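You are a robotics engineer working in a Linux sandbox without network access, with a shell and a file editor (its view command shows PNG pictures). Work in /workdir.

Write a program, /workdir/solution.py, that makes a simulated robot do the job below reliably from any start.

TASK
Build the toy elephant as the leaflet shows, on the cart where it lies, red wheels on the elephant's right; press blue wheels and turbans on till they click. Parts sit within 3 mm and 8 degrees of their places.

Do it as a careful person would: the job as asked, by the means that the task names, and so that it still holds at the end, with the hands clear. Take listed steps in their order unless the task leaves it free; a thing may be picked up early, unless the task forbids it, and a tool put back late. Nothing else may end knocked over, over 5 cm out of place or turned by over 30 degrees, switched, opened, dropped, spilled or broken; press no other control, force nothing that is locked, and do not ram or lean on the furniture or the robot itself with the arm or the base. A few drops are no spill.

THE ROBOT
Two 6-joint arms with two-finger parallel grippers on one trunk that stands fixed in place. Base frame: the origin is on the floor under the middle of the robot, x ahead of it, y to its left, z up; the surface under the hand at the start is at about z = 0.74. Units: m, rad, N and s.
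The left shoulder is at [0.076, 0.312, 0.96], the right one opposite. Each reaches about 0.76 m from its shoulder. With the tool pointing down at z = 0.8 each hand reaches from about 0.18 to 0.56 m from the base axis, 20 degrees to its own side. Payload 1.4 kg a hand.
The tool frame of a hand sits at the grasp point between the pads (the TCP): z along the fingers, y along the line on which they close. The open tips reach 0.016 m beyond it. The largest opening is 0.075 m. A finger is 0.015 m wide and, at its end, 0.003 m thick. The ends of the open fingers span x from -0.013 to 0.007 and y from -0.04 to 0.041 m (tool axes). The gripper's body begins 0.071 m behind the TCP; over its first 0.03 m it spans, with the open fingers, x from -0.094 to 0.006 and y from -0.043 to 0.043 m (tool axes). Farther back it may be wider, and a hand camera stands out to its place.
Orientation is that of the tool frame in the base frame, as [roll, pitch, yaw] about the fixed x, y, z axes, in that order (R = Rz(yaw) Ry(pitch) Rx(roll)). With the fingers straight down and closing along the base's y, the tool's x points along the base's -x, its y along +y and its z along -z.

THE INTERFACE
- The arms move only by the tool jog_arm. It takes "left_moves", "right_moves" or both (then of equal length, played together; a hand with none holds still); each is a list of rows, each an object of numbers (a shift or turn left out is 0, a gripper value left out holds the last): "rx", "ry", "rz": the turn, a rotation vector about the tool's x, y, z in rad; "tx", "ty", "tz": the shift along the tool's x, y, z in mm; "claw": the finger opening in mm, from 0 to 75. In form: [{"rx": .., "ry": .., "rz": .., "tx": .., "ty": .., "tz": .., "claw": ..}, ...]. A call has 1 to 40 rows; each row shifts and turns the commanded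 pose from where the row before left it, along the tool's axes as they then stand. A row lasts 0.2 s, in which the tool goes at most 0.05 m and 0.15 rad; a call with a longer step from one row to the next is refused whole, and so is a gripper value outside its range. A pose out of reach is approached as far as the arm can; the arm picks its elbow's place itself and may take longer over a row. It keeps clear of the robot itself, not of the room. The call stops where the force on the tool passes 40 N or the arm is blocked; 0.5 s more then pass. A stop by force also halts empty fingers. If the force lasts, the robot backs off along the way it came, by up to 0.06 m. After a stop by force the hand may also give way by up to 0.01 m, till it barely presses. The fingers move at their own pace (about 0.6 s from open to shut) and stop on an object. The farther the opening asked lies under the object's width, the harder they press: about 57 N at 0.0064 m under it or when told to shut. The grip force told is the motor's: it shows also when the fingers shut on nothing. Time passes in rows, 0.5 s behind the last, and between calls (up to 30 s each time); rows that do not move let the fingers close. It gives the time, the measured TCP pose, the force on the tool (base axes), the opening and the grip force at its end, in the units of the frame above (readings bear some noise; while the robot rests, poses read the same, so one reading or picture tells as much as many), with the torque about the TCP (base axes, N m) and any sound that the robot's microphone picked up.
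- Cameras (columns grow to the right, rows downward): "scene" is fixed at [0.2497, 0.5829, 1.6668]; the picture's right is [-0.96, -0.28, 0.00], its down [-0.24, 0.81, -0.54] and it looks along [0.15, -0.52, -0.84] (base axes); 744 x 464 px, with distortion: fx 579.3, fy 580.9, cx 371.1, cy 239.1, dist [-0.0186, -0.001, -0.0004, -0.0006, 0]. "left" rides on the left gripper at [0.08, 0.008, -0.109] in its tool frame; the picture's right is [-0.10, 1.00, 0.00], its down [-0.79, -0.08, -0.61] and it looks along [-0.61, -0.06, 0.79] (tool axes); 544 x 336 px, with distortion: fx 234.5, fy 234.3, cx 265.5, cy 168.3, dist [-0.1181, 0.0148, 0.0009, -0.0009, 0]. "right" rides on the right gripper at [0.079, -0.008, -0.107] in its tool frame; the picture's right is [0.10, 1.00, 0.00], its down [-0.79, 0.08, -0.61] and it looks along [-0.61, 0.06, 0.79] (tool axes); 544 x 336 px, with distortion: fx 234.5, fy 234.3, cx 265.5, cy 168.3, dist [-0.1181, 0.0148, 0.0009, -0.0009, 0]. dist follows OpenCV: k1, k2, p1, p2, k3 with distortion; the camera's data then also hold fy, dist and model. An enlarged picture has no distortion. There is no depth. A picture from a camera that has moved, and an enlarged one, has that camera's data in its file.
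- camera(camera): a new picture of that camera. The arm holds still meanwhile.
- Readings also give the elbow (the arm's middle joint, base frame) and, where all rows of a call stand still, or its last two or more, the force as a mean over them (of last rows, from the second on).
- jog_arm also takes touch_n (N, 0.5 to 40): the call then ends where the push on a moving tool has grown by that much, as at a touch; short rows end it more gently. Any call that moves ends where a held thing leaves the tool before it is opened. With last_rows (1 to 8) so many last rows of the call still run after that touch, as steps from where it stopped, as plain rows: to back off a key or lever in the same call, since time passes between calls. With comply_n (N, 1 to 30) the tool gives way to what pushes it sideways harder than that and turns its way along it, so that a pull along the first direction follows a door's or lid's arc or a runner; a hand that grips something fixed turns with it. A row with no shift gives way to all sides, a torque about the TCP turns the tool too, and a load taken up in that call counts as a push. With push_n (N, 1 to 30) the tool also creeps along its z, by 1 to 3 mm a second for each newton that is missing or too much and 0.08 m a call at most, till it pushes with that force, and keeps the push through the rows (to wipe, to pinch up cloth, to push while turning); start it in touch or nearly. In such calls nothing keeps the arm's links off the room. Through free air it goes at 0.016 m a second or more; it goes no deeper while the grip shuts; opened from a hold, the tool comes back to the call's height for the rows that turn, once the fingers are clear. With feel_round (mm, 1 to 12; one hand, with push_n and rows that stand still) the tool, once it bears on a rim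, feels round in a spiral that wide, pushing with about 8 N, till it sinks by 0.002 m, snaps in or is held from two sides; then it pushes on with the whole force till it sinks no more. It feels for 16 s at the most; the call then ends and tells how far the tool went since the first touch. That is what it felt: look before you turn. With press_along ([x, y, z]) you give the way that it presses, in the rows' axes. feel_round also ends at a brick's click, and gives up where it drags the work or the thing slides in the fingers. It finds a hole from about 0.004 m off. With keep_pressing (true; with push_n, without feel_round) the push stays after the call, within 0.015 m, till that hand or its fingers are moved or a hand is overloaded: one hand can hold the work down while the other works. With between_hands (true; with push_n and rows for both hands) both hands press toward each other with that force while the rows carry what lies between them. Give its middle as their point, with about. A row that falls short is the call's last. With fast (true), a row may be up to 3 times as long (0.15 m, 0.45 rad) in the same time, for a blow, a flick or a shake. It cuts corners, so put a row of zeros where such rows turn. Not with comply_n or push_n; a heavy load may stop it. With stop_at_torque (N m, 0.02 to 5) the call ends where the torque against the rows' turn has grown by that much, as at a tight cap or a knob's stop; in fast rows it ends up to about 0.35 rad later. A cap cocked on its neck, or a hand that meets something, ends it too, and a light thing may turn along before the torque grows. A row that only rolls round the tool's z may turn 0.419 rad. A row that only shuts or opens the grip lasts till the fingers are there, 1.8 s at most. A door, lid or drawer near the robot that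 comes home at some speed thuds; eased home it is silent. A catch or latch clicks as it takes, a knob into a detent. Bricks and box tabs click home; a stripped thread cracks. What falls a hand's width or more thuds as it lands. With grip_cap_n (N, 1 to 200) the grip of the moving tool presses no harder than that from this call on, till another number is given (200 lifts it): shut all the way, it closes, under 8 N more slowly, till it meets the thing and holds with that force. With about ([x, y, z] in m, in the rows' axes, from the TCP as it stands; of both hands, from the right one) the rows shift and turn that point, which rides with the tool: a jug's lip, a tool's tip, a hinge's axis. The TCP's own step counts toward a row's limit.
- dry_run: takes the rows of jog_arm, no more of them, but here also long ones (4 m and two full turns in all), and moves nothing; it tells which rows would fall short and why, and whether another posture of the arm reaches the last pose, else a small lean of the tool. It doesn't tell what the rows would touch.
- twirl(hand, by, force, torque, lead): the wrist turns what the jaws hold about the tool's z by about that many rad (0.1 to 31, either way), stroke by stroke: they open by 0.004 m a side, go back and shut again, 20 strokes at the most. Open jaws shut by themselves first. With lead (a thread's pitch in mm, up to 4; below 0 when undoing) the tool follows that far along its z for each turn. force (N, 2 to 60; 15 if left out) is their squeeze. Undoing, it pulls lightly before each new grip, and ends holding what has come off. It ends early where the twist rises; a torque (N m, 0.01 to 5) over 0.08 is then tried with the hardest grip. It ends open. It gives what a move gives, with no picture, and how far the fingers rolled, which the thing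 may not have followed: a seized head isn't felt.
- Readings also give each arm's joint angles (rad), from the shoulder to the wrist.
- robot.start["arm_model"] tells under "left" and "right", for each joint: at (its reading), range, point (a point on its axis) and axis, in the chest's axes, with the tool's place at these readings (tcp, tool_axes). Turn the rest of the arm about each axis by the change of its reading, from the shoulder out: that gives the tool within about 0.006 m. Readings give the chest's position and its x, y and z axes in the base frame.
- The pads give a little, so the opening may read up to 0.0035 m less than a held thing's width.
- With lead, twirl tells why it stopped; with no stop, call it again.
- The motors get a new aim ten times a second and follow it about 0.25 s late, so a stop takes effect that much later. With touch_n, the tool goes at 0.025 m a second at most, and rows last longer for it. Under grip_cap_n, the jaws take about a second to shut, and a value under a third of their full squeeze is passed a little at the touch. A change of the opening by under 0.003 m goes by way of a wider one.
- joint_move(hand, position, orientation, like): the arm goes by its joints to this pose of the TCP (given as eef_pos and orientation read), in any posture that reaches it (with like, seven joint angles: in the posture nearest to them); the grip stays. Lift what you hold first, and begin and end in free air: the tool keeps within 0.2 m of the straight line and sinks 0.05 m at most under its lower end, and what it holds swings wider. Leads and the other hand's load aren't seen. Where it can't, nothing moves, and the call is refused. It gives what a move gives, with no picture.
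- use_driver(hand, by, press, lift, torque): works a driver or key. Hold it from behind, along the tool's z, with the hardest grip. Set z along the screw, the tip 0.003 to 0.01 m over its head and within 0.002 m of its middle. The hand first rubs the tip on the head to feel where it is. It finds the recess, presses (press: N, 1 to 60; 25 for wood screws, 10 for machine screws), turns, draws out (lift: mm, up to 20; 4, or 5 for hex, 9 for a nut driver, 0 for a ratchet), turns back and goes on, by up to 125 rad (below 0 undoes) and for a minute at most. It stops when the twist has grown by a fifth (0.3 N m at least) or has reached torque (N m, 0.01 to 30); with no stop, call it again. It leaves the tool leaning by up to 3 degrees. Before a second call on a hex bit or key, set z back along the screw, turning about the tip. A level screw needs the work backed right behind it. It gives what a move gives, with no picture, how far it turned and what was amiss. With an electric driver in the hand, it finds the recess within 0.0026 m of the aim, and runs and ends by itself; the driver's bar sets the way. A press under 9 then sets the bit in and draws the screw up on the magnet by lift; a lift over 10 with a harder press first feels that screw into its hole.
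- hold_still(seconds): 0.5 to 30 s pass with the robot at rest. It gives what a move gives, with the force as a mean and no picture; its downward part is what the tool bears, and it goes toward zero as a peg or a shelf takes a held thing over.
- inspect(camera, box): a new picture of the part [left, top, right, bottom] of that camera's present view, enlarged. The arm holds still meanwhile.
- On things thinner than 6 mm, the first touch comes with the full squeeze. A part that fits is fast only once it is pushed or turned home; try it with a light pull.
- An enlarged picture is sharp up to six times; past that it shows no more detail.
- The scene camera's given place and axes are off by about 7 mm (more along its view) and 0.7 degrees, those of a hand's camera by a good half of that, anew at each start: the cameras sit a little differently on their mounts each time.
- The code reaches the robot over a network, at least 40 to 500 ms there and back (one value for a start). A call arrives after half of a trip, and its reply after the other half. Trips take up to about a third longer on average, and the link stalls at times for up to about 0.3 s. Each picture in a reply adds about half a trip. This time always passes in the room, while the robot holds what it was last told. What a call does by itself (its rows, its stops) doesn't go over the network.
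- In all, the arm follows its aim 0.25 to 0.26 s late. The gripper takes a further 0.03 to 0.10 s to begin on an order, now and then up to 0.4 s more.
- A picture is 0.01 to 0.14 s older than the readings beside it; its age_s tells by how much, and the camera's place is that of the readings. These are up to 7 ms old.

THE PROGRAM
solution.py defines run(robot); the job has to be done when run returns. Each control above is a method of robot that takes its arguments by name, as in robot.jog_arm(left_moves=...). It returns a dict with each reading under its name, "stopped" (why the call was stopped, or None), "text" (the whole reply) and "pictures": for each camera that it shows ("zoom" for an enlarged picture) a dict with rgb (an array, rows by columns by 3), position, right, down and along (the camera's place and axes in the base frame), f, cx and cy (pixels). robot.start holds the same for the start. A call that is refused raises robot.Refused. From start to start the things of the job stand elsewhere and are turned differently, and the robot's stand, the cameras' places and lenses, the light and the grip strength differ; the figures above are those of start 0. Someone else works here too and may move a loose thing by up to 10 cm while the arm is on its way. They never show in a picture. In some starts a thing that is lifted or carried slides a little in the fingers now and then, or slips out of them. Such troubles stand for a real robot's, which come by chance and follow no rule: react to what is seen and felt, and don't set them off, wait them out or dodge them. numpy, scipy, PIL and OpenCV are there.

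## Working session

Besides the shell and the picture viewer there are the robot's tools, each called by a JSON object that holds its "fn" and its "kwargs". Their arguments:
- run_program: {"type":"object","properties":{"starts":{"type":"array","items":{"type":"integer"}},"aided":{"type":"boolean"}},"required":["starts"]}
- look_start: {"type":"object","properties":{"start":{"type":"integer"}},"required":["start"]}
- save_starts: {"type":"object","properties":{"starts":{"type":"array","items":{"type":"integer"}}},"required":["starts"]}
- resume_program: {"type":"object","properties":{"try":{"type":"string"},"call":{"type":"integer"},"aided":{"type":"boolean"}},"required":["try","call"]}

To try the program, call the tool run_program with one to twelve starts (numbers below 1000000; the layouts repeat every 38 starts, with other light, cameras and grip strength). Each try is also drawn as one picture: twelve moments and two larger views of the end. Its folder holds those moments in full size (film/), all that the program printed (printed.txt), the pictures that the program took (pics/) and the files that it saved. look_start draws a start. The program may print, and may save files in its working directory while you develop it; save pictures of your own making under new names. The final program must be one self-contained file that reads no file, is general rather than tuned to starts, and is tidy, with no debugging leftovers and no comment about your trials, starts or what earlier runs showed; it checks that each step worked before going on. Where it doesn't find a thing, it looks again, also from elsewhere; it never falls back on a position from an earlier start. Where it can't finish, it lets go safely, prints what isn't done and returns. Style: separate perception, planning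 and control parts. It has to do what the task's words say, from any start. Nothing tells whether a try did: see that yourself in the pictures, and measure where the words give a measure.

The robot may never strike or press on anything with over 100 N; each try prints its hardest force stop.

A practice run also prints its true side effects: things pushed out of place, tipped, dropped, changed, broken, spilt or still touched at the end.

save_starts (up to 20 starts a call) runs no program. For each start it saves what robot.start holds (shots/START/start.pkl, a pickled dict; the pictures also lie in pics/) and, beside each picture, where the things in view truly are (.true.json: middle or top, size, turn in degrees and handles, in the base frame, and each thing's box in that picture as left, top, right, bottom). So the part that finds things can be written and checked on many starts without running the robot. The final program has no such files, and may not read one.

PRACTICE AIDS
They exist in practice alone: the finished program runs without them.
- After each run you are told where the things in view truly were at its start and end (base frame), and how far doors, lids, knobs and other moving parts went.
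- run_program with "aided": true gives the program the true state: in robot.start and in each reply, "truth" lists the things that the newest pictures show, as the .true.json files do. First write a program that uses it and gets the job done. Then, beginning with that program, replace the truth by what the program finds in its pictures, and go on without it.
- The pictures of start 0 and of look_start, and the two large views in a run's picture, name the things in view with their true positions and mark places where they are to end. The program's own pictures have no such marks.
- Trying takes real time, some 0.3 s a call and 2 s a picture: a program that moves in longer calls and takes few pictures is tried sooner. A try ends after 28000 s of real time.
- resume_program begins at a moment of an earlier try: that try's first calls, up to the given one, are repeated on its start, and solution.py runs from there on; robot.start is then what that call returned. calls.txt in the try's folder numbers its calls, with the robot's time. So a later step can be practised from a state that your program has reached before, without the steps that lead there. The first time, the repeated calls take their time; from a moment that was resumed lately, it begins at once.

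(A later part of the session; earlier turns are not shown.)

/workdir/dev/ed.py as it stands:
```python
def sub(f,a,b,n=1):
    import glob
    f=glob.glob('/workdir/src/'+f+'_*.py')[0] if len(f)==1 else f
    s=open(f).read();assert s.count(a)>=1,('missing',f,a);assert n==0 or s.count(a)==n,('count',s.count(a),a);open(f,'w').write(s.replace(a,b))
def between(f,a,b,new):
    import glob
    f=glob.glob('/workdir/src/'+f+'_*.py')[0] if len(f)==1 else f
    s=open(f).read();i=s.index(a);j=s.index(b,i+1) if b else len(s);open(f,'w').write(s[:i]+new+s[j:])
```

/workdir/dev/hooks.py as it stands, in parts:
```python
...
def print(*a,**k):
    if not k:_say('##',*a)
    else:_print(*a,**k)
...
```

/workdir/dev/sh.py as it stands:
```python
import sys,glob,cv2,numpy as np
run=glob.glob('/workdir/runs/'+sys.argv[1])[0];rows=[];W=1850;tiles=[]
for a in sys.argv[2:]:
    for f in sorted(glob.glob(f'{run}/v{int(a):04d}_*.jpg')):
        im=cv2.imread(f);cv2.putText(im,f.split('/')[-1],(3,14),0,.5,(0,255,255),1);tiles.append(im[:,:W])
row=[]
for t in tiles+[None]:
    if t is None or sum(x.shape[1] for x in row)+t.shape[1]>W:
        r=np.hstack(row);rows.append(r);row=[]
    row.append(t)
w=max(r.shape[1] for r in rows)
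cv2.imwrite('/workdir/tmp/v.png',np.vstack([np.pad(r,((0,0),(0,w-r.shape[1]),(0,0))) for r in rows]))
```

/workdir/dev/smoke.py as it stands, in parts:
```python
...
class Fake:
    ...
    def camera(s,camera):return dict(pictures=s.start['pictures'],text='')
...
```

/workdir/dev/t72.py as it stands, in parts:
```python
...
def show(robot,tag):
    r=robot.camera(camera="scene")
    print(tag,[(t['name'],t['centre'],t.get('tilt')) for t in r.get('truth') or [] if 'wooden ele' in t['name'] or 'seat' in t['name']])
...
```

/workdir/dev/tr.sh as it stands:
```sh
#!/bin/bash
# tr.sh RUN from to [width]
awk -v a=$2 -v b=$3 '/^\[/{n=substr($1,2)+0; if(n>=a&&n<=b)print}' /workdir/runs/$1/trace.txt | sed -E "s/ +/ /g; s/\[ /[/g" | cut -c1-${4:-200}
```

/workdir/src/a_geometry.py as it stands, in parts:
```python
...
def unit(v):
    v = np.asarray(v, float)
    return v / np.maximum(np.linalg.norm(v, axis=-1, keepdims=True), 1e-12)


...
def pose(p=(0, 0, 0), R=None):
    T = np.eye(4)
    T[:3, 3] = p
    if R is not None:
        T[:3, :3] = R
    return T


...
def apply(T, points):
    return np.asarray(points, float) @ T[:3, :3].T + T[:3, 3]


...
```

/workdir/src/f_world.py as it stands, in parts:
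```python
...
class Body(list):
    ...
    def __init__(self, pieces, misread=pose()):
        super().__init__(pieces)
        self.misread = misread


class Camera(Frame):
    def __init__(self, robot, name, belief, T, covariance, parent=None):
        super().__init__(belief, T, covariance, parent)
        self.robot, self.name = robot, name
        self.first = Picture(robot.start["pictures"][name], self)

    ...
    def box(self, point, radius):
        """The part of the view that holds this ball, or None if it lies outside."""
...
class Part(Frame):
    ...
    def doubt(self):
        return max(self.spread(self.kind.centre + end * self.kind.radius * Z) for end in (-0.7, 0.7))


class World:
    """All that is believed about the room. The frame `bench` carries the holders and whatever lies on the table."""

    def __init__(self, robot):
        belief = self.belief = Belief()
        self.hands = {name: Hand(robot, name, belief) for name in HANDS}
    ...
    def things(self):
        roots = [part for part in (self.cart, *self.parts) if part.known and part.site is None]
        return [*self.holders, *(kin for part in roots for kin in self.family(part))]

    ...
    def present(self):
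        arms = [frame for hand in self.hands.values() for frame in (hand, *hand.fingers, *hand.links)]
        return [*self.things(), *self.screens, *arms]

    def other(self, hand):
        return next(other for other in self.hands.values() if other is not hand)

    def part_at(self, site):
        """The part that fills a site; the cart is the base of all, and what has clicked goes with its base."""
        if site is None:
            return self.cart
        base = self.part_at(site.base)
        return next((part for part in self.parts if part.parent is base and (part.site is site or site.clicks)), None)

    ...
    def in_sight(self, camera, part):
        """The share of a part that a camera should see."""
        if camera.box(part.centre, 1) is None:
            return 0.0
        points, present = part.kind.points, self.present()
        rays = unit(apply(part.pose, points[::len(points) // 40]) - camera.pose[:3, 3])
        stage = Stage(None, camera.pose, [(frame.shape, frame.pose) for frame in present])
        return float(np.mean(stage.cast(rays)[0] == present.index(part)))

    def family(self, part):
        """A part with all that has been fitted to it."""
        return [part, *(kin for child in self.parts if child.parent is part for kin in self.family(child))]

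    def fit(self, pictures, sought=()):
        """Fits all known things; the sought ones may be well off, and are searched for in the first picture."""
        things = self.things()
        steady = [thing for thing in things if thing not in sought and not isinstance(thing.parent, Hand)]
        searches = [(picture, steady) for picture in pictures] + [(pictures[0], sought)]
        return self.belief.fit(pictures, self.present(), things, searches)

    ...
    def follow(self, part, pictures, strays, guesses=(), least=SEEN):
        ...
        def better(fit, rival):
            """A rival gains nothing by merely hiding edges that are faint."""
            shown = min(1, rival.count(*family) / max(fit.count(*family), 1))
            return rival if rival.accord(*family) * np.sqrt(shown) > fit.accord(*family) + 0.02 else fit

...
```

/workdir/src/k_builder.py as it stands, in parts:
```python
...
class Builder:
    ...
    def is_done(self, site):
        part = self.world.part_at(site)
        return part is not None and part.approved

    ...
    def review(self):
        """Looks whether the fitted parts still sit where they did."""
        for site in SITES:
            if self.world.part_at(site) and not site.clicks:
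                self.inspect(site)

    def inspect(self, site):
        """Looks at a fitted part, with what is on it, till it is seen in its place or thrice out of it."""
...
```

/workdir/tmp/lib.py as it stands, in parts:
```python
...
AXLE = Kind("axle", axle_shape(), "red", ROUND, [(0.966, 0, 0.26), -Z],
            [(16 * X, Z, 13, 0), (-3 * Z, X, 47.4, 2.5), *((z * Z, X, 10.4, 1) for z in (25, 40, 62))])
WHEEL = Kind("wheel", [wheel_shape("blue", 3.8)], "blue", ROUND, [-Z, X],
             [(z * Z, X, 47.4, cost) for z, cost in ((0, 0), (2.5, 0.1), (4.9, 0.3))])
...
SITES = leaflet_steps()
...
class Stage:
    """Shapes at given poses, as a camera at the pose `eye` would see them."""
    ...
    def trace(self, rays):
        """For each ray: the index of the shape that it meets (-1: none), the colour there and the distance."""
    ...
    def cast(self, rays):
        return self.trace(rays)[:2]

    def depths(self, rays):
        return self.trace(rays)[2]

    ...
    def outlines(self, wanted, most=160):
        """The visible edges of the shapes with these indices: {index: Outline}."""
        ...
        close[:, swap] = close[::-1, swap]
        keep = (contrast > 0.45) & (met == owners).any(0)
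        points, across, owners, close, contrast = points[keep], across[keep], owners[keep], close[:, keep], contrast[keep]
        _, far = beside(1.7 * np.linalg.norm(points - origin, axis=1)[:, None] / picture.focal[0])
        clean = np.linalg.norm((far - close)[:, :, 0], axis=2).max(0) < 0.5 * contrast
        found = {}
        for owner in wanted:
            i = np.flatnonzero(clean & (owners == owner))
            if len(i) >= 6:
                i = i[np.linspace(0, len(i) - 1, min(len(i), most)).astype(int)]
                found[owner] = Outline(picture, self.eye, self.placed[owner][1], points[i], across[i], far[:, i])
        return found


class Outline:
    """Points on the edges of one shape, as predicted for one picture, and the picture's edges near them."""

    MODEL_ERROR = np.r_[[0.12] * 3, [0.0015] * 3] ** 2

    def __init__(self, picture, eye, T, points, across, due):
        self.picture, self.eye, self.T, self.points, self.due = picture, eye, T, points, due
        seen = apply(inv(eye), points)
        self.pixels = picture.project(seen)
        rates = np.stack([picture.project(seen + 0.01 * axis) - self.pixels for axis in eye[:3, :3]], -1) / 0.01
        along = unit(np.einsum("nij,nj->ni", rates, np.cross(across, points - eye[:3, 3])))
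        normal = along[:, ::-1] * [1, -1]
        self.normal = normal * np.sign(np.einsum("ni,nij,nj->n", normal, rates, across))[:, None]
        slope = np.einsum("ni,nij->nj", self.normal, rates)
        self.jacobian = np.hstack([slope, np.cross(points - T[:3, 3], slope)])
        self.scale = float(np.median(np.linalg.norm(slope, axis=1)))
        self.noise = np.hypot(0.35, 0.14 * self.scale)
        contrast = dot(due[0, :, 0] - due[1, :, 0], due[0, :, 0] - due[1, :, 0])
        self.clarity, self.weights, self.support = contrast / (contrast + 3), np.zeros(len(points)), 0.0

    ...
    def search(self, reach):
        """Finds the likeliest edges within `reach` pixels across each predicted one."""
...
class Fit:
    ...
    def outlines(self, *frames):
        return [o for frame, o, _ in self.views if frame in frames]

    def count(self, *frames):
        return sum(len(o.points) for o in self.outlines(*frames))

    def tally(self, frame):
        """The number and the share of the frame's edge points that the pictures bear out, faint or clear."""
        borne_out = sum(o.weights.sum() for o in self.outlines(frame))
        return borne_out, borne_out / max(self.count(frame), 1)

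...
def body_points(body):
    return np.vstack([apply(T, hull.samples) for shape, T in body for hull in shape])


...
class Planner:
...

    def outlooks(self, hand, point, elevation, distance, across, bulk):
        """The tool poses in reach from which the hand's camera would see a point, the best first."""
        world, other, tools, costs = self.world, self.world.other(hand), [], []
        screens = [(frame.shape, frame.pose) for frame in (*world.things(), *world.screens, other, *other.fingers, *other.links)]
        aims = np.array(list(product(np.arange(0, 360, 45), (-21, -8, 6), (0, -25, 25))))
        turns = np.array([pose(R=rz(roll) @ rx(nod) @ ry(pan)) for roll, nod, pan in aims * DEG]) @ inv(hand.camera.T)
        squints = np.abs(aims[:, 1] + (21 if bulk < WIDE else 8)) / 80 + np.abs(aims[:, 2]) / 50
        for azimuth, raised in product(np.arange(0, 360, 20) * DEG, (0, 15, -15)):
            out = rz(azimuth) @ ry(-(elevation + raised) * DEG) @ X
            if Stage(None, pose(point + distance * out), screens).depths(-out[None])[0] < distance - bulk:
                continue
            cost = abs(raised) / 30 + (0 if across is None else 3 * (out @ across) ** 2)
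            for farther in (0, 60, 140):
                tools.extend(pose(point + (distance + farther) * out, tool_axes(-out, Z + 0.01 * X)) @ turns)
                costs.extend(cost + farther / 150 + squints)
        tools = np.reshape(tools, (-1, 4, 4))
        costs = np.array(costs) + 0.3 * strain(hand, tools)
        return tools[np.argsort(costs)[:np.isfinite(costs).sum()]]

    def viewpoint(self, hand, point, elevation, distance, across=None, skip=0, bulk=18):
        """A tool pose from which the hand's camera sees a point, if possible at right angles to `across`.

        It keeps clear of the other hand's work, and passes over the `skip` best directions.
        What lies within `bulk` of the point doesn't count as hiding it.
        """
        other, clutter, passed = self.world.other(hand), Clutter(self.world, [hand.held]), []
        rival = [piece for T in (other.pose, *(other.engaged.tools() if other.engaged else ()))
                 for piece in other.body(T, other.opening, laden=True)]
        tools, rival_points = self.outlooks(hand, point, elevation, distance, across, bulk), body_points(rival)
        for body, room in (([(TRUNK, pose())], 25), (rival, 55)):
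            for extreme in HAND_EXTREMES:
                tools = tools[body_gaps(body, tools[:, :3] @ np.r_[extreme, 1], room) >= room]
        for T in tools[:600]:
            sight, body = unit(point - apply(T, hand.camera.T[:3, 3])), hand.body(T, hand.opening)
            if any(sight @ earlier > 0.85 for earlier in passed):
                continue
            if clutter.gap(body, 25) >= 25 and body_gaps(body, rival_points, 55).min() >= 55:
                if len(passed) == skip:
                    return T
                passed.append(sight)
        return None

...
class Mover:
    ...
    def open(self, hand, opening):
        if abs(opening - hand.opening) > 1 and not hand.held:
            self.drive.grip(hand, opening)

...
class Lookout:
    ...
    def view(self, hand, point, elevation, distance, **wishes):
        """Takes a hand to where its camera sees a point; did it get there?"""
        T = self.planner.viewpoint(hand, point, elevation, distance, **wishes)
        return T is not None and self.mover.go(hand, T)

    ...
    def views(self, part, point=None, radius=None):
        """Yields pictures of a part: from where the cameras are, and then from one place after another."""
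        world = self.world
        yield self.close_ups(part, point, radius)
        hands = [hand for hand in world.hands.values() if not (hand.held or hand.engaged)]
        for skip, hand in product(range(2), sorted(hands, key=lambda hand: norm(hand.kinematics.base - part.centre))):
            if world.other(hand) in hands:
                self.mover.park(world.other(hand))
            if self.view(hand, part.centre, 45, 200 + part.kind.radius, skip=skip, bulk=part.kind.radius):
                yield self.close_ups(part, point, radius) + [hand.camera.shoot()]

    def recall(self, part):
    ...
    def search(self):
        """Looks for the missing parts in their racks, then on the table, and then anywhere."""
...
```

```bash
cd /workdir && grep -E "ADVANCE|\] +take|\] +insert|inspect -> parasol|##|put_back" runs/039_start245/trace.txt | awk '{n=substr($1,2)+0; if(n>=700)print}' | sed -E "s/ +/ /g; s/\[ /[/g" | cut -c1-150
```

```text
[700] ADVANCE parasol t=1225 real=1669 cpu=179
[701] take parasol <right c1.4 z[0.73, 0.4, -0.56] x[0.2 -0.9 -0.4] at[734.9 -176.5 795.9] o26>
[739] ADVANCE parasol t=1287 real=1742 cpu=186
[740] take parasol <right c0.7 z[0.61, -0.14, -0.78] x[0.8 -0.2 0.6] at[371.8 16.6 768.8] o74>
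[763] insert <right c2.0 z[0.0, 1.0, -0.0] x[-0. -0. -1.] at[533.2 70.9 963.6] o74> parasol
[796] inspect -> parasol 1.15 [0.1 -0.8 0.3] [-0.5 -3.9 -0. ]
[796] ## Setback at the parasol: it doesn't sit in its place
[821] inspect -> parasol 1.09 [0.4 -0.5 0.2] [-0.6 -4. -0. ]
[821] ADVANCE parasol t=1472 real=1941 cpu=214
[822] take parasol <left c0.4 z[0.36, -0.57, -0.74] x[-0.3 0.7 -0.7] at[525.6 81.1 969.8] o74>
[846] insert <left c0.4 z[0.45, -0.46, -0.77] x[-0.5 0.6 -0.6] at[530. 80. 971.] o74> parasol
[878] inspect -> parasol 0.90 [-0.2 -0.5 0.2] [-3.3 -1. -0. ]
[878] ## Setback at the parasol: it doesn't sit in its place
[903] inspect -> parasol 0.96 [0.1 -0.4 0.3] [-3.5 -1. -0. ]
[903] ADVANCE parasol t=1646 real=2170 cpu=241
[904] take parasol <left c0.4 z[0.66, -0.06, -0.75] x[-0.8 -0. -0.7] at[522.8 82.9 997.3] o32>
[928] insert <left c0.4 z[0.44, -0.47, -0.77] x[-0.5 0.6 -0.6] at[527.6 82.5 997.8] o32> parasol
[960] inspect -> parasol 0.64 [0. 0.9 -0.1] [2.9 -1. 0. ]
[960] ## Setback at the parasol: it doesn't sit in its place
[985] inspect -> parasol 0.68 [-0.1 0.5 0. ] [2.6 -1. 0. ]
[985] ADVANCE parasol t=1810 real=2388 cpu=267
[986] take parasol <right c0.7 z[0.69, 0.4, -0.61] x[-0.5 -0.3 -0.8] at[526.8 71.3 968.7] o74>
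[1004] insert <right c0.7 z[0.56, 0.53, -0.64] x[-0.5 -0.4 -0.8] at[528.6 72.8 969.4] o74> parasol
[1032] inspect -> parasol 1.07 [-0.1 0.6 -0.1] [4.2 -0. 0. ]
[1032] ## Setback at the parasol: it doesn't sit in its place
[1057] inspect -> parasol 1.07 [0. 0.5 0.1] [4.2 -0.1 0. ]
[1057] ADVANCE parasol t=1960 real=2620 cpu=288
[1058] take parasol <left c1.0 z[-0.01, -0.71, -0.7] x[-0. -0.7 0.7] at[532.5 77.1 969.4] o74>
[1084] insert <left c1.0 z[-0.02, -0.76, -0.65] x[-0. -0.7 0.8] at[532.6 81.9 969.8] o74> parasol
[1104] inspect -> parasol 0.23 [0.4 -0.4 0.4] [-0.3 0.2 0. ]
[1104] ADVANCE rear guard t=2030 real=2717 cpu=300
[1107] take guard <left c0.6 z[0.48, -0.6, -0.64] x[-0.4 0.5 -0.8] at[412.9 -132. 766.9] o36>
[1132] insert <left c1.9 z[0.38, -0.67, -0.64] x[-0.3 0.6 -0.8] at[638. 84.7 810.1] o28> rear guard
[1151] ADVANCE front guard t=2114 real=2825 cpu=314
[1152] take guard <left c0.4 z[-0.01, -0.64, -0.77] x[0. 0.8 -0.6] at[500.6 176.9 768.1] o36>
[1168] insert <left c1.3 z[0.63, -0.01, -0.77] x[-0.8 0. -0.6] at[408.5 79.4 811.3] o36> front guard
[1213] inspect -> parasol 0.17 [0.2 -0.6 0.2] [-0.6 0.3 0. ]
[1216] ADVANCE front axle t=2267 real=2986 cpu=342
[1256] inspect -> parasol 0.20 [0.4 -0.3 -0.1] [-0.5 0.2 0. ]
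[1259] ADVANCE front axle t=2369 real=3081 cpu=357
[1298] inspect -> parasol 0.20 [0.4 -0.2 -0.1] [-0.4 0.2 0. ]
[1301] ADVANCE front axle t=2471 real=3176 cpu=374
[1340] inspect -> parasol 0.19 [0.5 -0.2 -0.1] [-0.3 0.1 0. ]
[1343] ADVANCE front axle t=2576 real=3285 cpu=391
[1384] inspect -> parasol 0.19 [0.4 -0.2 -0.1] [-0.3 0.1 0. ]
[1387] ADVANCE front axle t=2681 real=3375 cpu=407
[1426] inspect -> parasol 0.19 [0.4 -0.2 -0.1] [-0.3 0.1 0. ]
[1429] ADVANCE front axle t=2783 real=3471 cpu=423
[1470] inspect -> parasol 0.19 [0.5 -0.2 -0.1] [-0.3 0.1 0. ]
[1473] ADVANCE front axle t=2887 real=3584 cpu=440
[1513] inspect -> parasol 0.18 [0.4 -0.2 -0.1] [-0.3 0.1 0. ]
[1516] ADVANCE front axle t=2991 real=3706 cpu=456
[1555] inspect -> parasol 0.18 [0.4 -0.2 -0.1] [-0.3 0.1 0. ]
[1558] ADVANCE front axle t=3094 real=3831 cpu=473
[1598] inspect -> parasol 0.18 [0.4 -0.2 -0.1] [-0.3 0.1 0. ]
[1601] ADVANCE front axle t=3198 real=3955 cpu=489
[1641] inspect -> parasol 0.18 [0.4 -0.2 -0.1] [-0.3 0.1 0. ]
[1644] ADVANCE front axle t=3301 real=4081 cpu=504
[1684] inspect -> parasol 0.17 [0.4 -0.3 -0.1] [-0.3 0.1 -0. ]
[1687] ## The elephant is built.
```

```bash
cd /workdir && dev/tr.sh 039_start242 320 385 200 | grep -v "inspect ->\|follow -> \(axle\|elephant\)"; echo; dev/tr.sh 039_start270 222 270 200 | grep -v "inspect ->\|follow -> \(axle\|elephant\)"
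```

```text
[322] ADVANCE ears t=453 real=749 cpu=70
[325] follow -> parasol True l0.81x160 s0.77x151 / l0.82x160 s0.77x150 / l0.83x160 s0.76x152 err sd[0.18, 0.21, 0.11]
[327] follow -> guard True r0.86x124 s0.89x106 / r0.85x124 s0.89x106 / r0.84x124 s0.88x106 err sd[0.12, 0.15, 0.07]
[327] next_carry ears None .
[327] next_carry -> <ears 8.6 to ears>
[327] take ears <right c6.8 z[0.34, 0.6, -0.73] x[-0.1 -0.8 -0.7] at[635.5 -154.4 779.1] o25 askew>
[333] follow -> ears True r0.81x83 l0.80x90 s0.82x83 r0.79x79 / r0.80x83 l0.80x91 s0.80x85 r0.79x79 / r0.80x84 l0.78x92 s0.81x83 r0.80x81 err sd[0.12, 0.16, 0.06]
[343] follow -> ears True r0.79x48 l0.76x78 s0.81x84 / r0.76x49 l0.79x78 s0.80x84 err sd[0.13, 0.18, 0.06]
[347] !! stopped in row 1 (right hand): the held thing left the tool; the commanded pose is now the measured one
[347] ## Setback at the ears: stopped in row 1 (right hand): the held thing left the tool; the commanded pose is now the measured one
[355] ADVANCE ears t=501 real=816 cpu=78
[358] follow -> parasol True r0.82x93 s0.74x160 / r0.83x95 s0.76x160 / r0.79x93 s0.76x160 err sd[0.18, 0.25, 0.11]
[359] follow -> turban True s0.87x134 / s0.87x134 / s0.88x135 err sd[0.14, 0.21, 0.08]
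[360] follow -> ears True s0.81x83 / s0.80x83 err sd[0.2, 0.33, 0.16]
[360] next_carry ears None .
[360] next_carry -> <ears 9.5 to ears>
[360] take ears <right c6.7 z[0.34, 0.6, -0.73] x[-0.1 -0.8 -0.7] at[635.8 -152.4 779.1] o25 askew>
[364] follow -> ears True r0.80x81 s0.79x85 r0.81x75 / r0.82x81 s0.82x85 r0.80x76 / r0.81x78 s0.79x83 r0.80x74 err sd[0.13, 0.22, 0.11]
[372] follow -> ears True r0.75x52 s0.82x88 / r0.74x52 s0.80x85 err sd[0.14, 0.24, 0.1]
[379] follow -> ears False r0.19x76 s0.16x106 / r0.31x37 s0.14x95 / s0.41x49 r0.13x55 err sd[1.42, 3.94, 3.97] inhand[-11.7 -0. 56.2][-0.643, 0.0, -0.766] w8.1
[381] view -> left True [-134.2 231.7 154.4]
[385] follow -> ears True r0.11x37 l0.46x93 s0.26x84 l0.64x75 / r0.24x31 l0.74x91 s0.45x87 l0.77x75 / s0.42x86 r0.18x34 l0.74x92 l0.83x75 err sd[0.22, 0.51, 0.43] inhand[-0.2 2.7 61.1][-0.766, 0.035, 

[228] follow -> guard True l0.86x119 s0.84x102 / l0.87x119 s0.85x102 err sd[0.13, 0.15, 0.07]
[228] ADVANCE rear blue wheel t=367 real=578 cpu=63
[229] next_carry rear blue wheel <left c0.7 z[0.43, -0.53, -0.73] x[-0.9 -0. -0.5] at[605.4 184.6 778.2] o0> .
[229] next_carry -> <wheel 4.2 to rear blue wheel>
[229] take wheel <right c0.7 z[0.0, 0.34, -0.94] x[-0. 0.9 0.3] at[497.2 -28.4 779.4] o65>
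[234] follow -> wheel True r0.49x160 r0.62x77 / r0.47x160 r0.64x77 / r0.64x122 r0.81x85 err sd[0.2, 0.19, 0.91]
[234] ## Setback at the rear blue wheel: the wheel isn't where it was
[239] view -> left True [-132.3 -113.9 178.2]
[241] view -> left True [-167.5 59.2 177.1]
[245] view -> right True [-164.8 -62.2 178. ]
[246] ADVANCE rear blue wheel t=426 real=643 cpu=74
[247] next_carry rear blue wheel <left c0.7 z[0.43, -0.53, -0.73] x[-0.9 -0. -0.5] at[605.3 184.3 778.2] o0> .
[247] next_carry -> <wheel 4.5 to rear blue wheel>
[247] take wheel <right c0.8 z[0.08, 0.3, -0.95] x[-0. 1. 0.3] at[496.4 -28.2 779.4] o65>
[251] follow -> wheel True r0.44x96 r0.60x81 / r0.44x111 r0.58x81 / r0.60x160 r0.70x77 err sd[0.18, 0.17, 0.56]
[251] ## Setback at the rear blue wheel: the wheel isn't where it was
[256] view -> left True [-133.7 -113. 177.9]
[258] view -> left True [-165.1 58.6 176.8]
[262] view -> right True [-164.3 -62.1 176.8]
[263] ADVANCE rear blue wheel t=474 real=700 cpu=83
[264] next_carry rear blue wheel <left c0.7 z[0.42, -0.53, -0.73] x[-0.9 -0. -0.5] at[605.4 184. 778.2] o0> .
[264] next_carry -> <wheel 4.8 to rear blue wheel>
[264] take wheel <right c1.3 z[-0.13, 0.43, -0.89] x[0.1 0.9 0.4] at[498.9 -27.3 779. ] o65>
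[268] follow -> wheel True r0.41x160 r0.61x81 / r0.43x160 r0.60x81 / r0.72x132 r0.80x94 err sd[0.17, 0.15, 0.76]
```

```bash
cd /workdir && dev/tr.sh 039_start245 1186 1240 220 | grep -i "axle\|view"; python dev/sh.py 039_start270 234 251 268; cp tmp/v.png tmp/v2.png; ls runs/039_start245/v12[0-4]*axle* runs/039_start245/v11[89]*axle*
```

```text
[1190] follow -> axle False err sd[0.61, 1.0, 0.61]
[1191] view -> left True [-132.7 -113.3 177.7]
[1192] follow -> axle False l0.50x10 / l0.59x7 err sd[0.61, 1.0, 0.61]
[1194] view -> right True [-135.1 -114.5 176.6]
[1195] follow -> axle False r0.57x7 / r0.72x10 err sd[0.61, 1.0, 0.61]
[1197] view -> left True [-165.6 61.7 175.7]
[1199] follow -> axle True l0.54x94 l0.73x61 / l0.70x100 l0.74x57 err sd[0.37, 0.15, 0.36]
[1201] view -> right True [38.6 -218.1 220. ]
[1202] follow -> axle False / err sd[0.61, 1.0, 0.61]
[1202] inspect -> front axle 1.32 [3.2 -1.9 -3.6] [-1.6 0. -1.2]
[1202] follow -> axle False err sd[0.61, 1.01, 0.62]
[1204] view -> left True [-88.8 154.7 176.8]
[1206] follow -> axle True l0.92x160 l0.91x160 / l0.92x160 l0.91x160 err sd[0.18, 0.23, 0.3]
[1206] inspect -> rear axle 0.22 [-0.2 0.4 0.4] [0.1 -0. -0.2]
[1216] ADVANCE front axle t=2267 real=2986 cpu=342
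[1217] back <left c0.6 z[-0.23, -0.53, -0.82] x[-1. 0. 0.3] at[453. 132.5 779.8] o0> axle
[1221] follow -> axle True l0.93x160 l0.93x160 / l0.93x160 l0.93x160 err sd[0.11, 0.13, 0.13]
[1226] follow -> axle True l0.93x160 / l0.93x160 err sd[0.18, 0.28, 0.24]
[1226] inspect -> front axle 0.14 [-0.4 -0.4 0.2] [0.1 -0. 0.3]
[1228] follow -> axle False err sd[0.6, 1.0, 0.6]
[1229] view -> left True [-131.8 -113.9 177.8]
[1230] follow -> axle False l0.36x10 / err sd[0.6, 1.0, 0.6]
[1232] view -> right True [-135.3 -115.3 175.4]
[1233] follow -> axle False r0.60x7 / err sd[0.6, 1.0, 0.6]
[1235] view -> left True [-165.8 61.9 176.6]
[1237] follow -> axle True l0.43x74 l0.68x49 / l0.67x99 l0.71x50 err sd[0.36, 0.15, 0.38]
[1239] view -> right True [39.3 -218.4 221.7]
[1240] follow -> axle False r0.77x6 / r0.72x6 err sd[0.6, 1.0, 0.6]
[1240] inspect -> front axle 1.33 [2.8 -2.4 -4.3] [-2.4 0. -1.5]
[1240] follow -> axle False err sd[0.6, 1.0, 0.61]
runs/039_start245/v1192_axle.jpg
runs/039_start245/v1195_axle.jpg
runs/039_start245/v1199_axle.jpg
runs/039_start245/v1202_axle.jpg
runs/039_start245/v1206_axle.jpg
runs/039_start245/v1221_axle.jpg
runs/039_start245/v1226_axle.jpg
runs/039_start245/v1230_axle.jpg
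runs/039_start245/v1233_axle.jpg
runs/039_start245/v1237_axle.jpg
runs/039_start245/v1240_axle.jpg
runs/039_start245/v1244_axle.jpg
```

View /workdir/tmp/v2.png

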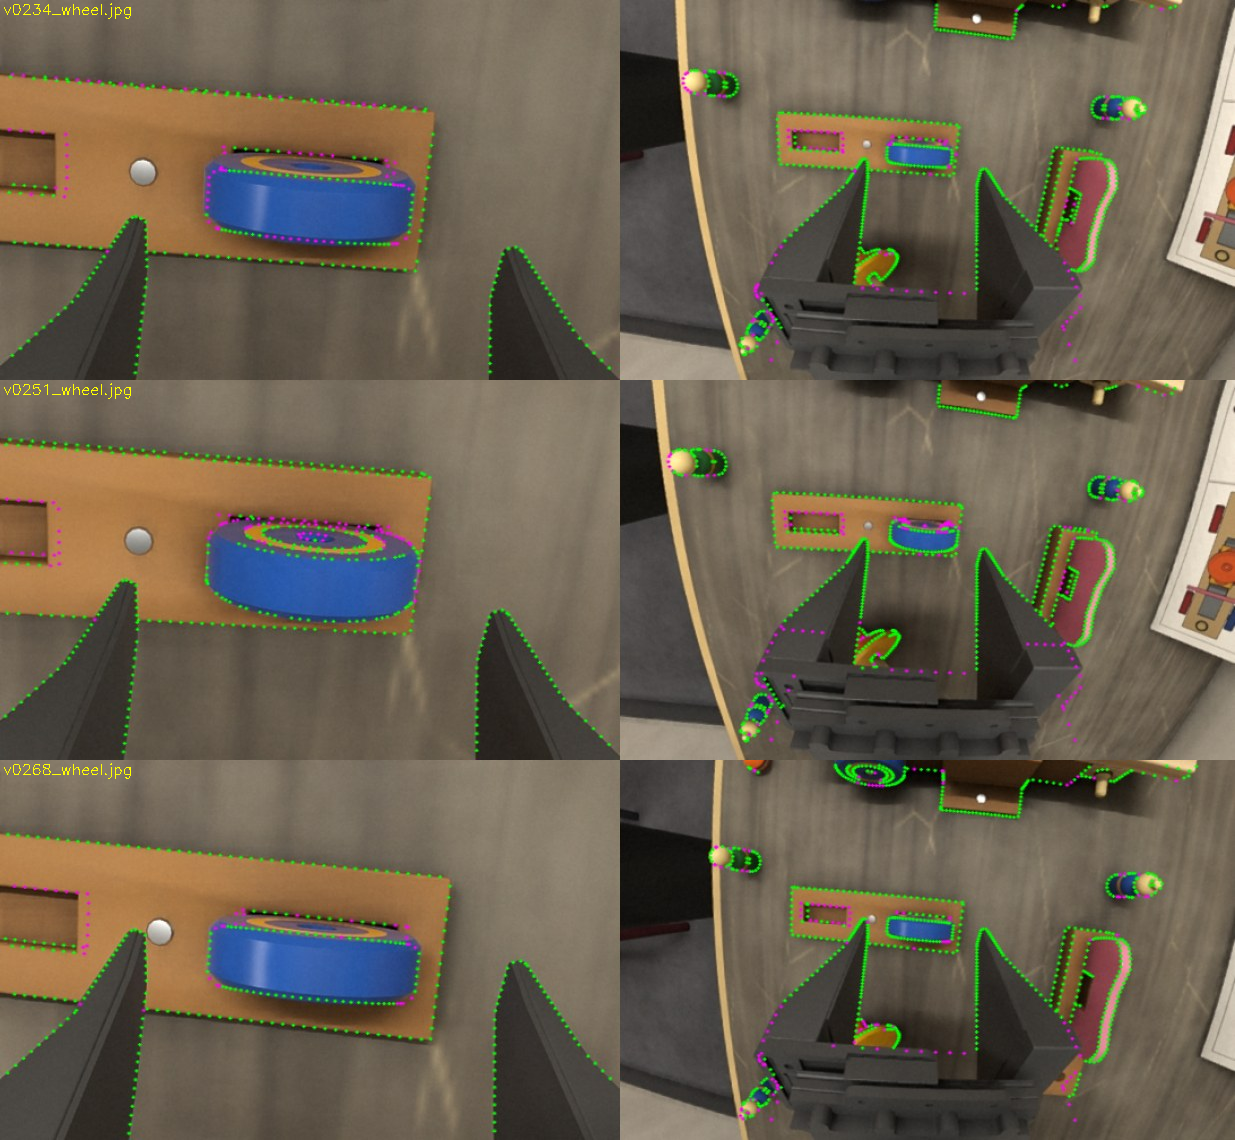

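```bash
cd /workdir && python dev/sh.py 039_start245 1199 1221; cat dev/t43.py; cat dev/snap.py
```

```text
from snap import *
np.set_printoptions(precision=1,suppress=True,linewidth=200)
F=[];_f=World.fit
def f2(s,*a):F.append(_f(s,*a));return F[-1]
World.fit=f2
_TN={'axle':'axle','wheel':'blue wheel','elephant':'wooden elephant'}
def err(p,truth):
    c=[np.array(t['centre'])*1e3 for t in truth if 'centre' in t and t['name'].endswith(_TN.get(p.kind.name,p.kind.name))]
    return min((p.centre-x for x in c),key=norm) if c else ''
ims=[];R={}
for a in sys.argv[1:]:
    run,c,*g=a.split(":");r=R[run]=R.get(run) or Replay(run)
    G=[r.at(int(k))[0].T for k in g];p,pics,st=r.at(int(c));F.clear();ok=r.w.follow(p,pics,st,G)
    print(a,p.kind.name,ok,' / '.join(' '.join(f'{o.picture.mount.name[0]}{o.support:.2f}x{len(o.points)}' for o in f.outlines(p))+f' ={f.accord(*r.w.family(p)):.2f}' for f in F),err(p,r.d['truth']),'cart',err(r.w.cart,r.d['truth']),p.T[:3,3])
    ims+=sheet(r.w,pics[:2],None,2,False)
grid(ims[:8],2,372,600)
from off import *
import gzip
exec(open('/workdir/dev/state.py').read())
class Replay:
    def __init__(s,run):
        s.dir='/workdir/runs/'+run;L,P=load(run);s.P={p['call']:p for p in P};s.L=L
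        s.start=dict(L[0][2]);s.start['pictures']={k:dict(v,rgb=cv2.imread(f'{s.dir}/pics/000_{k}.png')[...,::-1]) for k,v in s.start['pictures'].items()}
        s.w=World(s);s.calls=sorted(int(f[-7:-3]) for f in glob.glob(s.dir+'/snap/s*'))
    def pic(s,c):
        p=s.P[c];return Picture(dict(p,rgb=rgb(p)),s.w.scene if p['camera']=='scene' else s.w.hands[p['camera']].camera)
    def at(s,c,kind='s'):
        d=pickle.load(gzip.open(f'{s.dir}/snap/{kind}{c:04d}.gz'));set_state(s.w,d['world']);s.d=d
        if kind=='s':return s.w.belief.members[d['part']],[s.pic(k) for k in d['calls']],d['strays']
def sheet(w,pics,part=None,sc=1,raw=False):
    views=w.belief.predict(pics,w.present(),[part] if part else w.things(),np.zeros(len(w.belief.P)))
    for f,o,J in views:o.search(3);o.evidence(np.zeros(6),0)
    return [im for p in pics for im in ([overlay(p,[],sc)] if raw else [])+[overlay(p,views,sc)]]
def grid(ims,cols,h=336,w=544):
    ims=[cv2.resize(i,(w,h),interpolation=cv2.INTER_AREA) for i in ims]
    while len(ims)%cols:ims.append(0*ims[0])
    save('/workdir/tmp/v.png',np.vstack([np.hstack(ims[i:i+cols]) for i in range(0,len(ims),cols)]))
def pose_at(r,c):
    """belief of the last snapshot before c, arms as read at c"""
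    r.at(max(k for k in r.calls if k<=c));w=r.w
    rep=next(r.L[j][2] for j in range(c,0,-1) if 'left_eef_pos' in r.L[j][2])
    for h in w.hands.values():h.read(h.kinematics.inverse(tool_reading(rep,h.name)),np.zeros(6),1e3*rep[h.name+'_gripper_width'])
    return w
```

View /workdir/tmp/v.png

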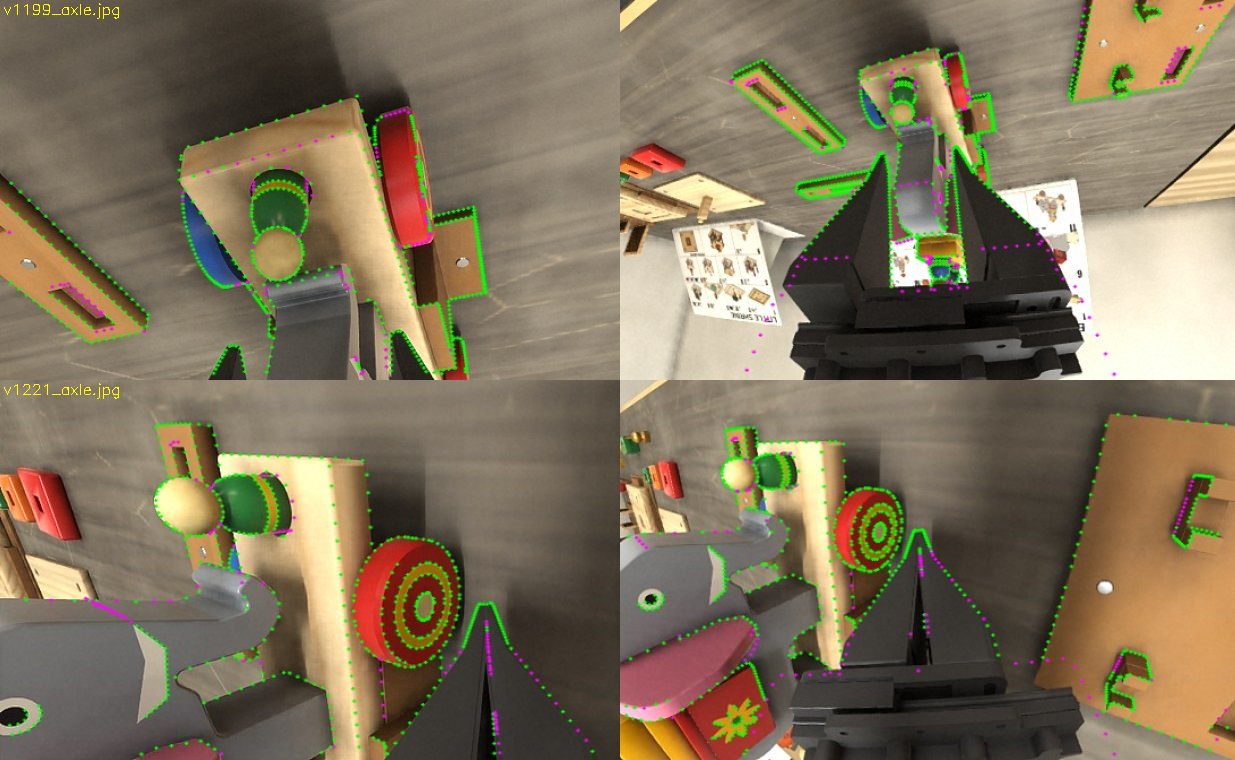

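```bash
cd /workdir && cat > tmp/e.py <<'EOF'
from ed import *
sub('d','''            if len(i) >= 6:
                i = i[np.linspace(0, len(i) - 1, min(len(i), most)).astype(int)]
                found[owner] = Outline(picture, self.eye, self.placed[owner][1], points[i], across[i], far[:, i])
''','''            if (extent := len(i)) >= 6:
                i = i[np.linspace(0, extent - 1, min(extent, most)).astype(int)]
                found[owner] = Outline(picture, self.eye, self.placed[owner][1], points[i], across[i], far[:, i], extent)
''')
sub('d','''    """Points on the edges of one shape, as predicted for one picture, and the picture's edges near them."""
''','''    """Points on the edges of one shape, as predicted for one picture, and the picture's edges near them.

    `extent` is how many points there were before they were thinned out.
    """
''')
sub('d','''    def __init__(self, picture, eye, T, points, across, due):
        self.picture, self.eye, self.T, self.points, self.due = picture, eye, T, points, due
''','''    def __init__(self, picture, eye, T, points, across, due, extent):
        self.picture, self.eye, self.T, self.points, self.due, self.extent = picture, eye, T, points, due, extent
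''')
sub('e','''    def tally(self, frame):
''','''    def extent(self, *frames):
        return sum(o.extent for o in self.outlines(*frames))

    def tally(self, frame):
''')
sub('f','rival.count(*family) / max(fit.count(*family), 1)','rival.extent(*family) / max(fit.extent(*family), 1)')
between('f','''        if camera.box(part.centre, 1) is None:
            return 0.0
''','''    def family(self, part):''','''        return 0.0 if camera.box(part.centre, 1) is None else part.unhidden(camera.pose, self.present())

''')
sub('f','''for end in (-0.7, 0.7))
''','''for end in (-0.7, 0.7))

    def unhidden(self, eye, frames):
        """The share of it that is seen from the pose `eye`, among these frames."""
        rays = unit(apply(self.pose, self.points[::len(self.points) // 40]) - eye[:3, 3])
        stage = Stage(None, eye, [(frame.shape, frame.pose) for frame in frames])
        return float(np.mean(stage.cast(rays)[0] == frames.index(self)))
''')
sub('g','''    def outlooks(self, hand, point, elevation, distance, across, bulk):''','''    def outlooks(self, hand, point, elevation, distance, across, bulk, part):''')
sub('g','''        screens = [(frame.shape, frame.pose) for frame in (*world.things(), *world.screens, other, *other.fingers, *other.links)]
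''','''        frames = [*world.things(), *world.screens, other, *other.fingers, *other.links]
        screens = [(frame.shape, frame.pose) for frame in frames]
''')
sub('g','''            if Stage(None, pose(point + distance * out), screens).depths(-out[None])[0] < distance - bulk:
                continue
            cost = abs(raised) / 30 + (0 if across is None else 3 * (out @ across) ** 2)
''','''            eye = pose(point + distance * out)
            if Stage(None, eye, screens).depths(-out[None])[0] < distance - bulk:
                continue
            cost = abs(raised) / 30 + 3 * (out @ across) ** 2 - (4 * np.sqrt(part.unhidden(eye, frames)) if part else 0)
''')
sub('g','''distance, across=None, skip=0, bulk=18):''','''distance, across=(0, 0, 0), skip=0, bulk=18, part=None):''')
sub('g','''        What lies within `bulk` of the point doesn't count as hiding it.
''','''        What lies within `bulk` of the point doesn't count as hiding it, but as much as possible of `part` should show.
''')
sub('g','''distance, across, bulk), body_points(rival)''','''distance, across, bulk, part), body_points(rival)''')
sub('i','''        hands = [hand for hand in world.hands.values() if not (hand.held or hand.engaged)]
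''','''        hands = [hand for hand in world.hands.values() if not (hand.held or hand.engaged)]
        edgewise = np.cross(part.pose[:3, 2], Z) * (part.kind in (AXLE, WHEEL))
''')
sub('i','''            if self.view(hand, part.centre, 45, 200 + part.kind.radius, skip=skip, bulk=part.kind.radius):
''','''            if self.view(hand, part.centre, 45, 200 + part.kind.radius,
                         across=edgewise, skip=skip, bulk=part.kind.radius, part=part):
''')
sub('k','''        """Looks whether the fitted parts still sit where they did."""
        for site in SITES:
            if self.world.part_at(site) and not site.clicks:
                self.inspect(site)
''','''        """Looks whether the fitted parts still sit where they did. An axle with both its wheels can't get out."""
        captive = [site.base for site in SITES if site.kind is WHEEL and self.is_done(site) and self.is_done(site.base)]
        for site in SITES:
            if self.world.part_at(site) and not site.clicks and site not in captive:
                self.inspect(site)
''')
EOF
PYTHONPATH=dev python tmp/e.py; sed -n '/def in_sight/,/def fit/p' src/f_world.py; grep -n "across=" src/*.py; cd dev; python t43.py 039_start270:234 039_start270:251 039_start270:268 032_start194:274 032_start194:281 039_start245:1199 | cut -c1-220
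```

```text
    def in_sight(self, camera, part):
        """The share of a part that a camera should see."""
        return 0.0 if camera.box(part.centre, 1) is None else part.unhidden(camera.pose, self.present())

    def family(self, part):
        """A part with all that has been fitted to it."""
        return [part, *(kin for child in self.parts if child.parent is part for kin in self.family(child))]

    def fit(self, pictures, sought=()):
src/g_plan.py:519:    def viewpoint(self, hand, point, elevation, distance, across=(0, 0, 0), skip=0, bulk=18, part=None):
src/i_lookout.py:104:                         across=edgewise, skip=skip, bulk=part.kind.radius, part=part):
src/i_lookout.py:139:                self.view(hand, point + 40 * Z, 50, 300, across=Y, bulk=WIDE)
src/j_fitter.py:196:                                  across=unit(hand.camera.pose[:3, 3] - mouth), bulk=10 + 0.6 * site.kind.radius)
039_start270:234 wheel True r0.49x160 r0.62x77 =0.74 / r0.47x160 r0.64x77 =0.74 / r0.64x122 r0.81x85 =0.85  cart  [ -35.1 -149.8   27.4]
039_start270:251 wheel True r0.44x96 r0.60x81 =0.72 / r0.44x111 r0.58x81 =0.71 / r0.60x160 r0.70x77 =0.80  cart  [ -35.1 -149.8   28. ]
039_start270:268 wheel True r0.41x160 r0.61x81 =0.71 / r0.43x160 r0.60x81 =0.71 / r0.72x132 r0.80x94 =0.87  cart  [ -35.  -151.8   27.5]
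032_start194:274 wheel True r0.59x160 =0.77 / r0.68x107 =0.82  cart  [ 4.4  0.2 14.1]
032_start194:281 wheel True r0.63x160 =0.79 / r0.66x117 =0.81  cart  [ 4.3  0.2 14.1]
039_start245:1199 axle True l0.54x94 l0.73x61 =0.84 / l0.70x100 l0.74x57 =0.87  cart  [-76.9  35.2  24. ]
```

```bash
cd /workdir && cat > dev/t82.py <<'EOF'
import re,sys,glob,numpy as np,collections
np.set_printoptions(precision=1,suppress=True)
v=lambda s:np.array([float(x) for x in s.replace(',',' ').split()])
D=[]
for f in sorted(glob.glob(f'/workdir/runs/{sys.argv[1]}_*/trace.txt')):
    A=open(f).readlines();L=[(j,l) for j,l in enumerate(A) if 'EXP' in l]
    for i,(j,l) in enumerate(L):
        if 'EXP v' in l and i+3<len(L):
            var=int(re.search(r'EXP v (\d)',l)[1]);bel=v(re.search(r'believed \[(.*?)\]',l)[1])
            h,o=(re.search(r'EXP \w+ \[(.*?)\] (\S+) \[(.*?)\]',L[i+k][1]) for k in(1,2));e=re.search(r'EXP \w+ \[(.*?)\] (\S+)',L[i+3][1])
            lat=v(re.search(r'lat\[(.*?)\]',A[j-1])[1]);st=any('stir' in x for x in A[j-4:j])
            D.append((var,float(e[2])>=2,*bel,*(v(o[3])-v(h[3])),*(v(e[1])-v(h[1])),*lat[:2],st,*v(h[3])))
D=np.array(D);y=D[:,1]>0
n=np.linalg.norm
for name,x in dict(bel=n(D[:,2:4],axis=1),belrel=n(D[:,2:4]+D[:,14:16],axis=1),z=D[:,4]+D[:,16],shift=n(D[:,5:7],axis=1),dz=D[:,7],lat=n(D[:,11:13],axis=1),tilt=n(D[:,2:4]-D[:,11:13],axis=1),stir=D[:,13]).items():
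    o=np.argsort(x);print(name,[f'{x[k].mean():.2f}:{y[k].mean():.2f}' for k in np.array_split(o,5)])
for d in D[y][:23]:print(int(d[0]),d[2:5]+d[14:17],d[5:8],d[8:10],end=' | ')
EOF
python dev/t82.py 038; grep -B1 -A1 "feed ->" runs/039_start245/trace.txt | awk '{n=substr($1,2)+0; if(n>=760&&n<1104)print}' | grep -v follow| sed -E "s/ +/ /g" | cut -c1-80
```

```text
bel ['0.15:0.19', '0.29:0.24', '0.41:0.19', '0.52:0.33', '0.70:0.30']
belrel ['0.18:0.10', '0.35:0.33', '0.57:0.24', '0.84:0.29', '1.33:0.30']
z ['-0.44:0.24', '-0.20:0.24', '0.07:0.29', '0.55:0.19', '1.52:0.30']
shift ['0.12:0.29', '0.25:0.24', '0.36:0.38', '0.56:0.19', '0.94:0.15']
dz ['-0.58:0.24', '-0.05:0.10', '0.03:0.19', '0.18:0.33', '1.07:0.40']
lat ['0.15:0.24', '0.33:0.14', '0.42:0.29', '0.53:0.29', '0.72:0.30']
tilt ['0.03:0.19', '0.10:0.29', '0.13:0.19', '0.20:0.24', '0.30:0.35']
stir ['0.00:0.14', '0.00:0.24', '0.00:0.19', '0.00:0.43', '0.65:0.25']
3 [0.4 2.2 0.7] [ 0.4 -0.5  0.2] [-1. -1.] | 1 [0.1 0.3 1.4] [-0.1 -0.2  0. ] [3. 2.] | 2 [ 0.4 -0.1  0.1] [-0.4 -0.  -0.4] [2. 4.] | 1 [ 0.2 -0.2  0. ] [-0.2  0.3  0.2] [-1.  1.] | 0 [0.9 0.3 3.3] [-0.3  0.2 -0.1] [-2. -2.] | 3 [ 0.3 -1.4 -0.3] [0.5 0.8 1. ] [0. 5.] | 2 [-0.1 -0.4 -0.3] [-0.1  0.  -0.2] [ 0. -3.] | 3 [ 0.2 -0.4 -0.6] [-0.6  0.2  0.2] [-4.  1.] | 0 [-0.1 -1.1 -0.7] [ 0.1 -0.1  0. ] [0. 3.] | 0 [-0.3 -0.9 -0.4] [0.8 0.  2.8] [4. 1.] | 2 [0.3 0.4 1.6] [-0.4 -0.6 -0. ] [ 2. -1.] | 0 [0.2 1.  0.5] [-0.5 -0.3  1. ] [ 0. -5.] | 0 [-0.1  0.9  0.1] [ 0.3 -0.3  0.2] [ 1. -4.] | 2 [0.4 0.4 1.4] [-0.1 -0.1  1.2] [-3.  0.] | 0 [ 0.4 -0.8  0. ] [-0.2  0.2  0. ] [0. 3.] | 3 [-0.1  0.3 -0.2] [ 0.3 -0.4  0. ] [-3.  1.] | 1 [-0.3  0.9 -0.1] [ 0.1 -0.2 -0.7] [-4. -1.] | 2 [ 0.5 -0.1  0. ] [ 0.1 -0.3  0.8] [-1.  2.] | 3 [-0.1  0.3  0.1] [0.4 0.  0.8] [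 1. -4.] | 0 [ 0.1 -0.7 -0.4] [-0.1  0.   1.2] [-1.  2.] | 3 [ 0.2 -0.1 -0.2] [ 0.3 -0.3  0. ] [1. 1.] | 0 [-0.6  0.5  0.7] [-0.2  0.   0.7] [-2.  1.] | 0 [ 0.2 -0.6  1.4] [0.1 0.2 0.3] [ 0. -2.] | [778] stir -> None 0.0 d=1.8 lat[-1. -2.2 0. ] F[-1.4 -0.2 -0.2]
[779] feed -> True 0.0 d=-0.4 lat[-0.5 -0.6 0. ] F[-0.1 -0.1 1. ]
[780] settle -> None -0.4 d=-0.0 lat[-0.1 -0.6 0. ] F[ 1.1 0. -0.5]
[859] settle -> None 14.5 d=15.0 lat[ 0.5 -0.5 -0. ] F[ 4.4 -1.1 2.3]
[862] feed -> True 0.0 d=-0.7 lat[-0.7 -1.7 -0. ] F[-3.3 1.5 -1.4]
[863] settle -> None -0.7 d=-0.3 lat[-0. -0.1 -0. ] F[-1.2 0.3 -0.3]
[938] settle -> None 14.5 d=13.6 lat[ 0.3 -0.1 0. ] F[ 2.9 -1. 1.6]
[941] feed -> True 0.0 d=-1.0 lat[ 0.1 -0.9 -0. ] F[-4.2 1.7 -1.9]
[944] settle -> None -1.0 d=-0.4 lat[0.2 0.9 0. ] F[ 1.7 -0.6 1.9]
[1012] settle -> None 14.5 d=14.6 lat[0.1 0.1 0. ] F[-5.3 -5.8 -2.2]
[1015] feed -> True 0.0 d=-0.6 lat[-0.3 0.5 0. ] F[2.2 2.2 1.8]
[1015] settle -> None -0.6 d=-0.6 lat[-0.3 0.5 0. ] F[2.2 2.2 1.8]
[1094] settle -> None 14.5 d=15.1 lat[-0.4 -0.2 -0. ] F[ 2.1 -1.1 1.2]
[1097] feed -> True 0.0 d=-0.5 lat[ 0.4 -0.7 -0. ] F[-1.3 -0.6 0.1]
[1098] settle -> None -0.5 d=0.6 lat[-0.1 -0.3 -0. ] F[-2.3 -0.3 0. ]
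```

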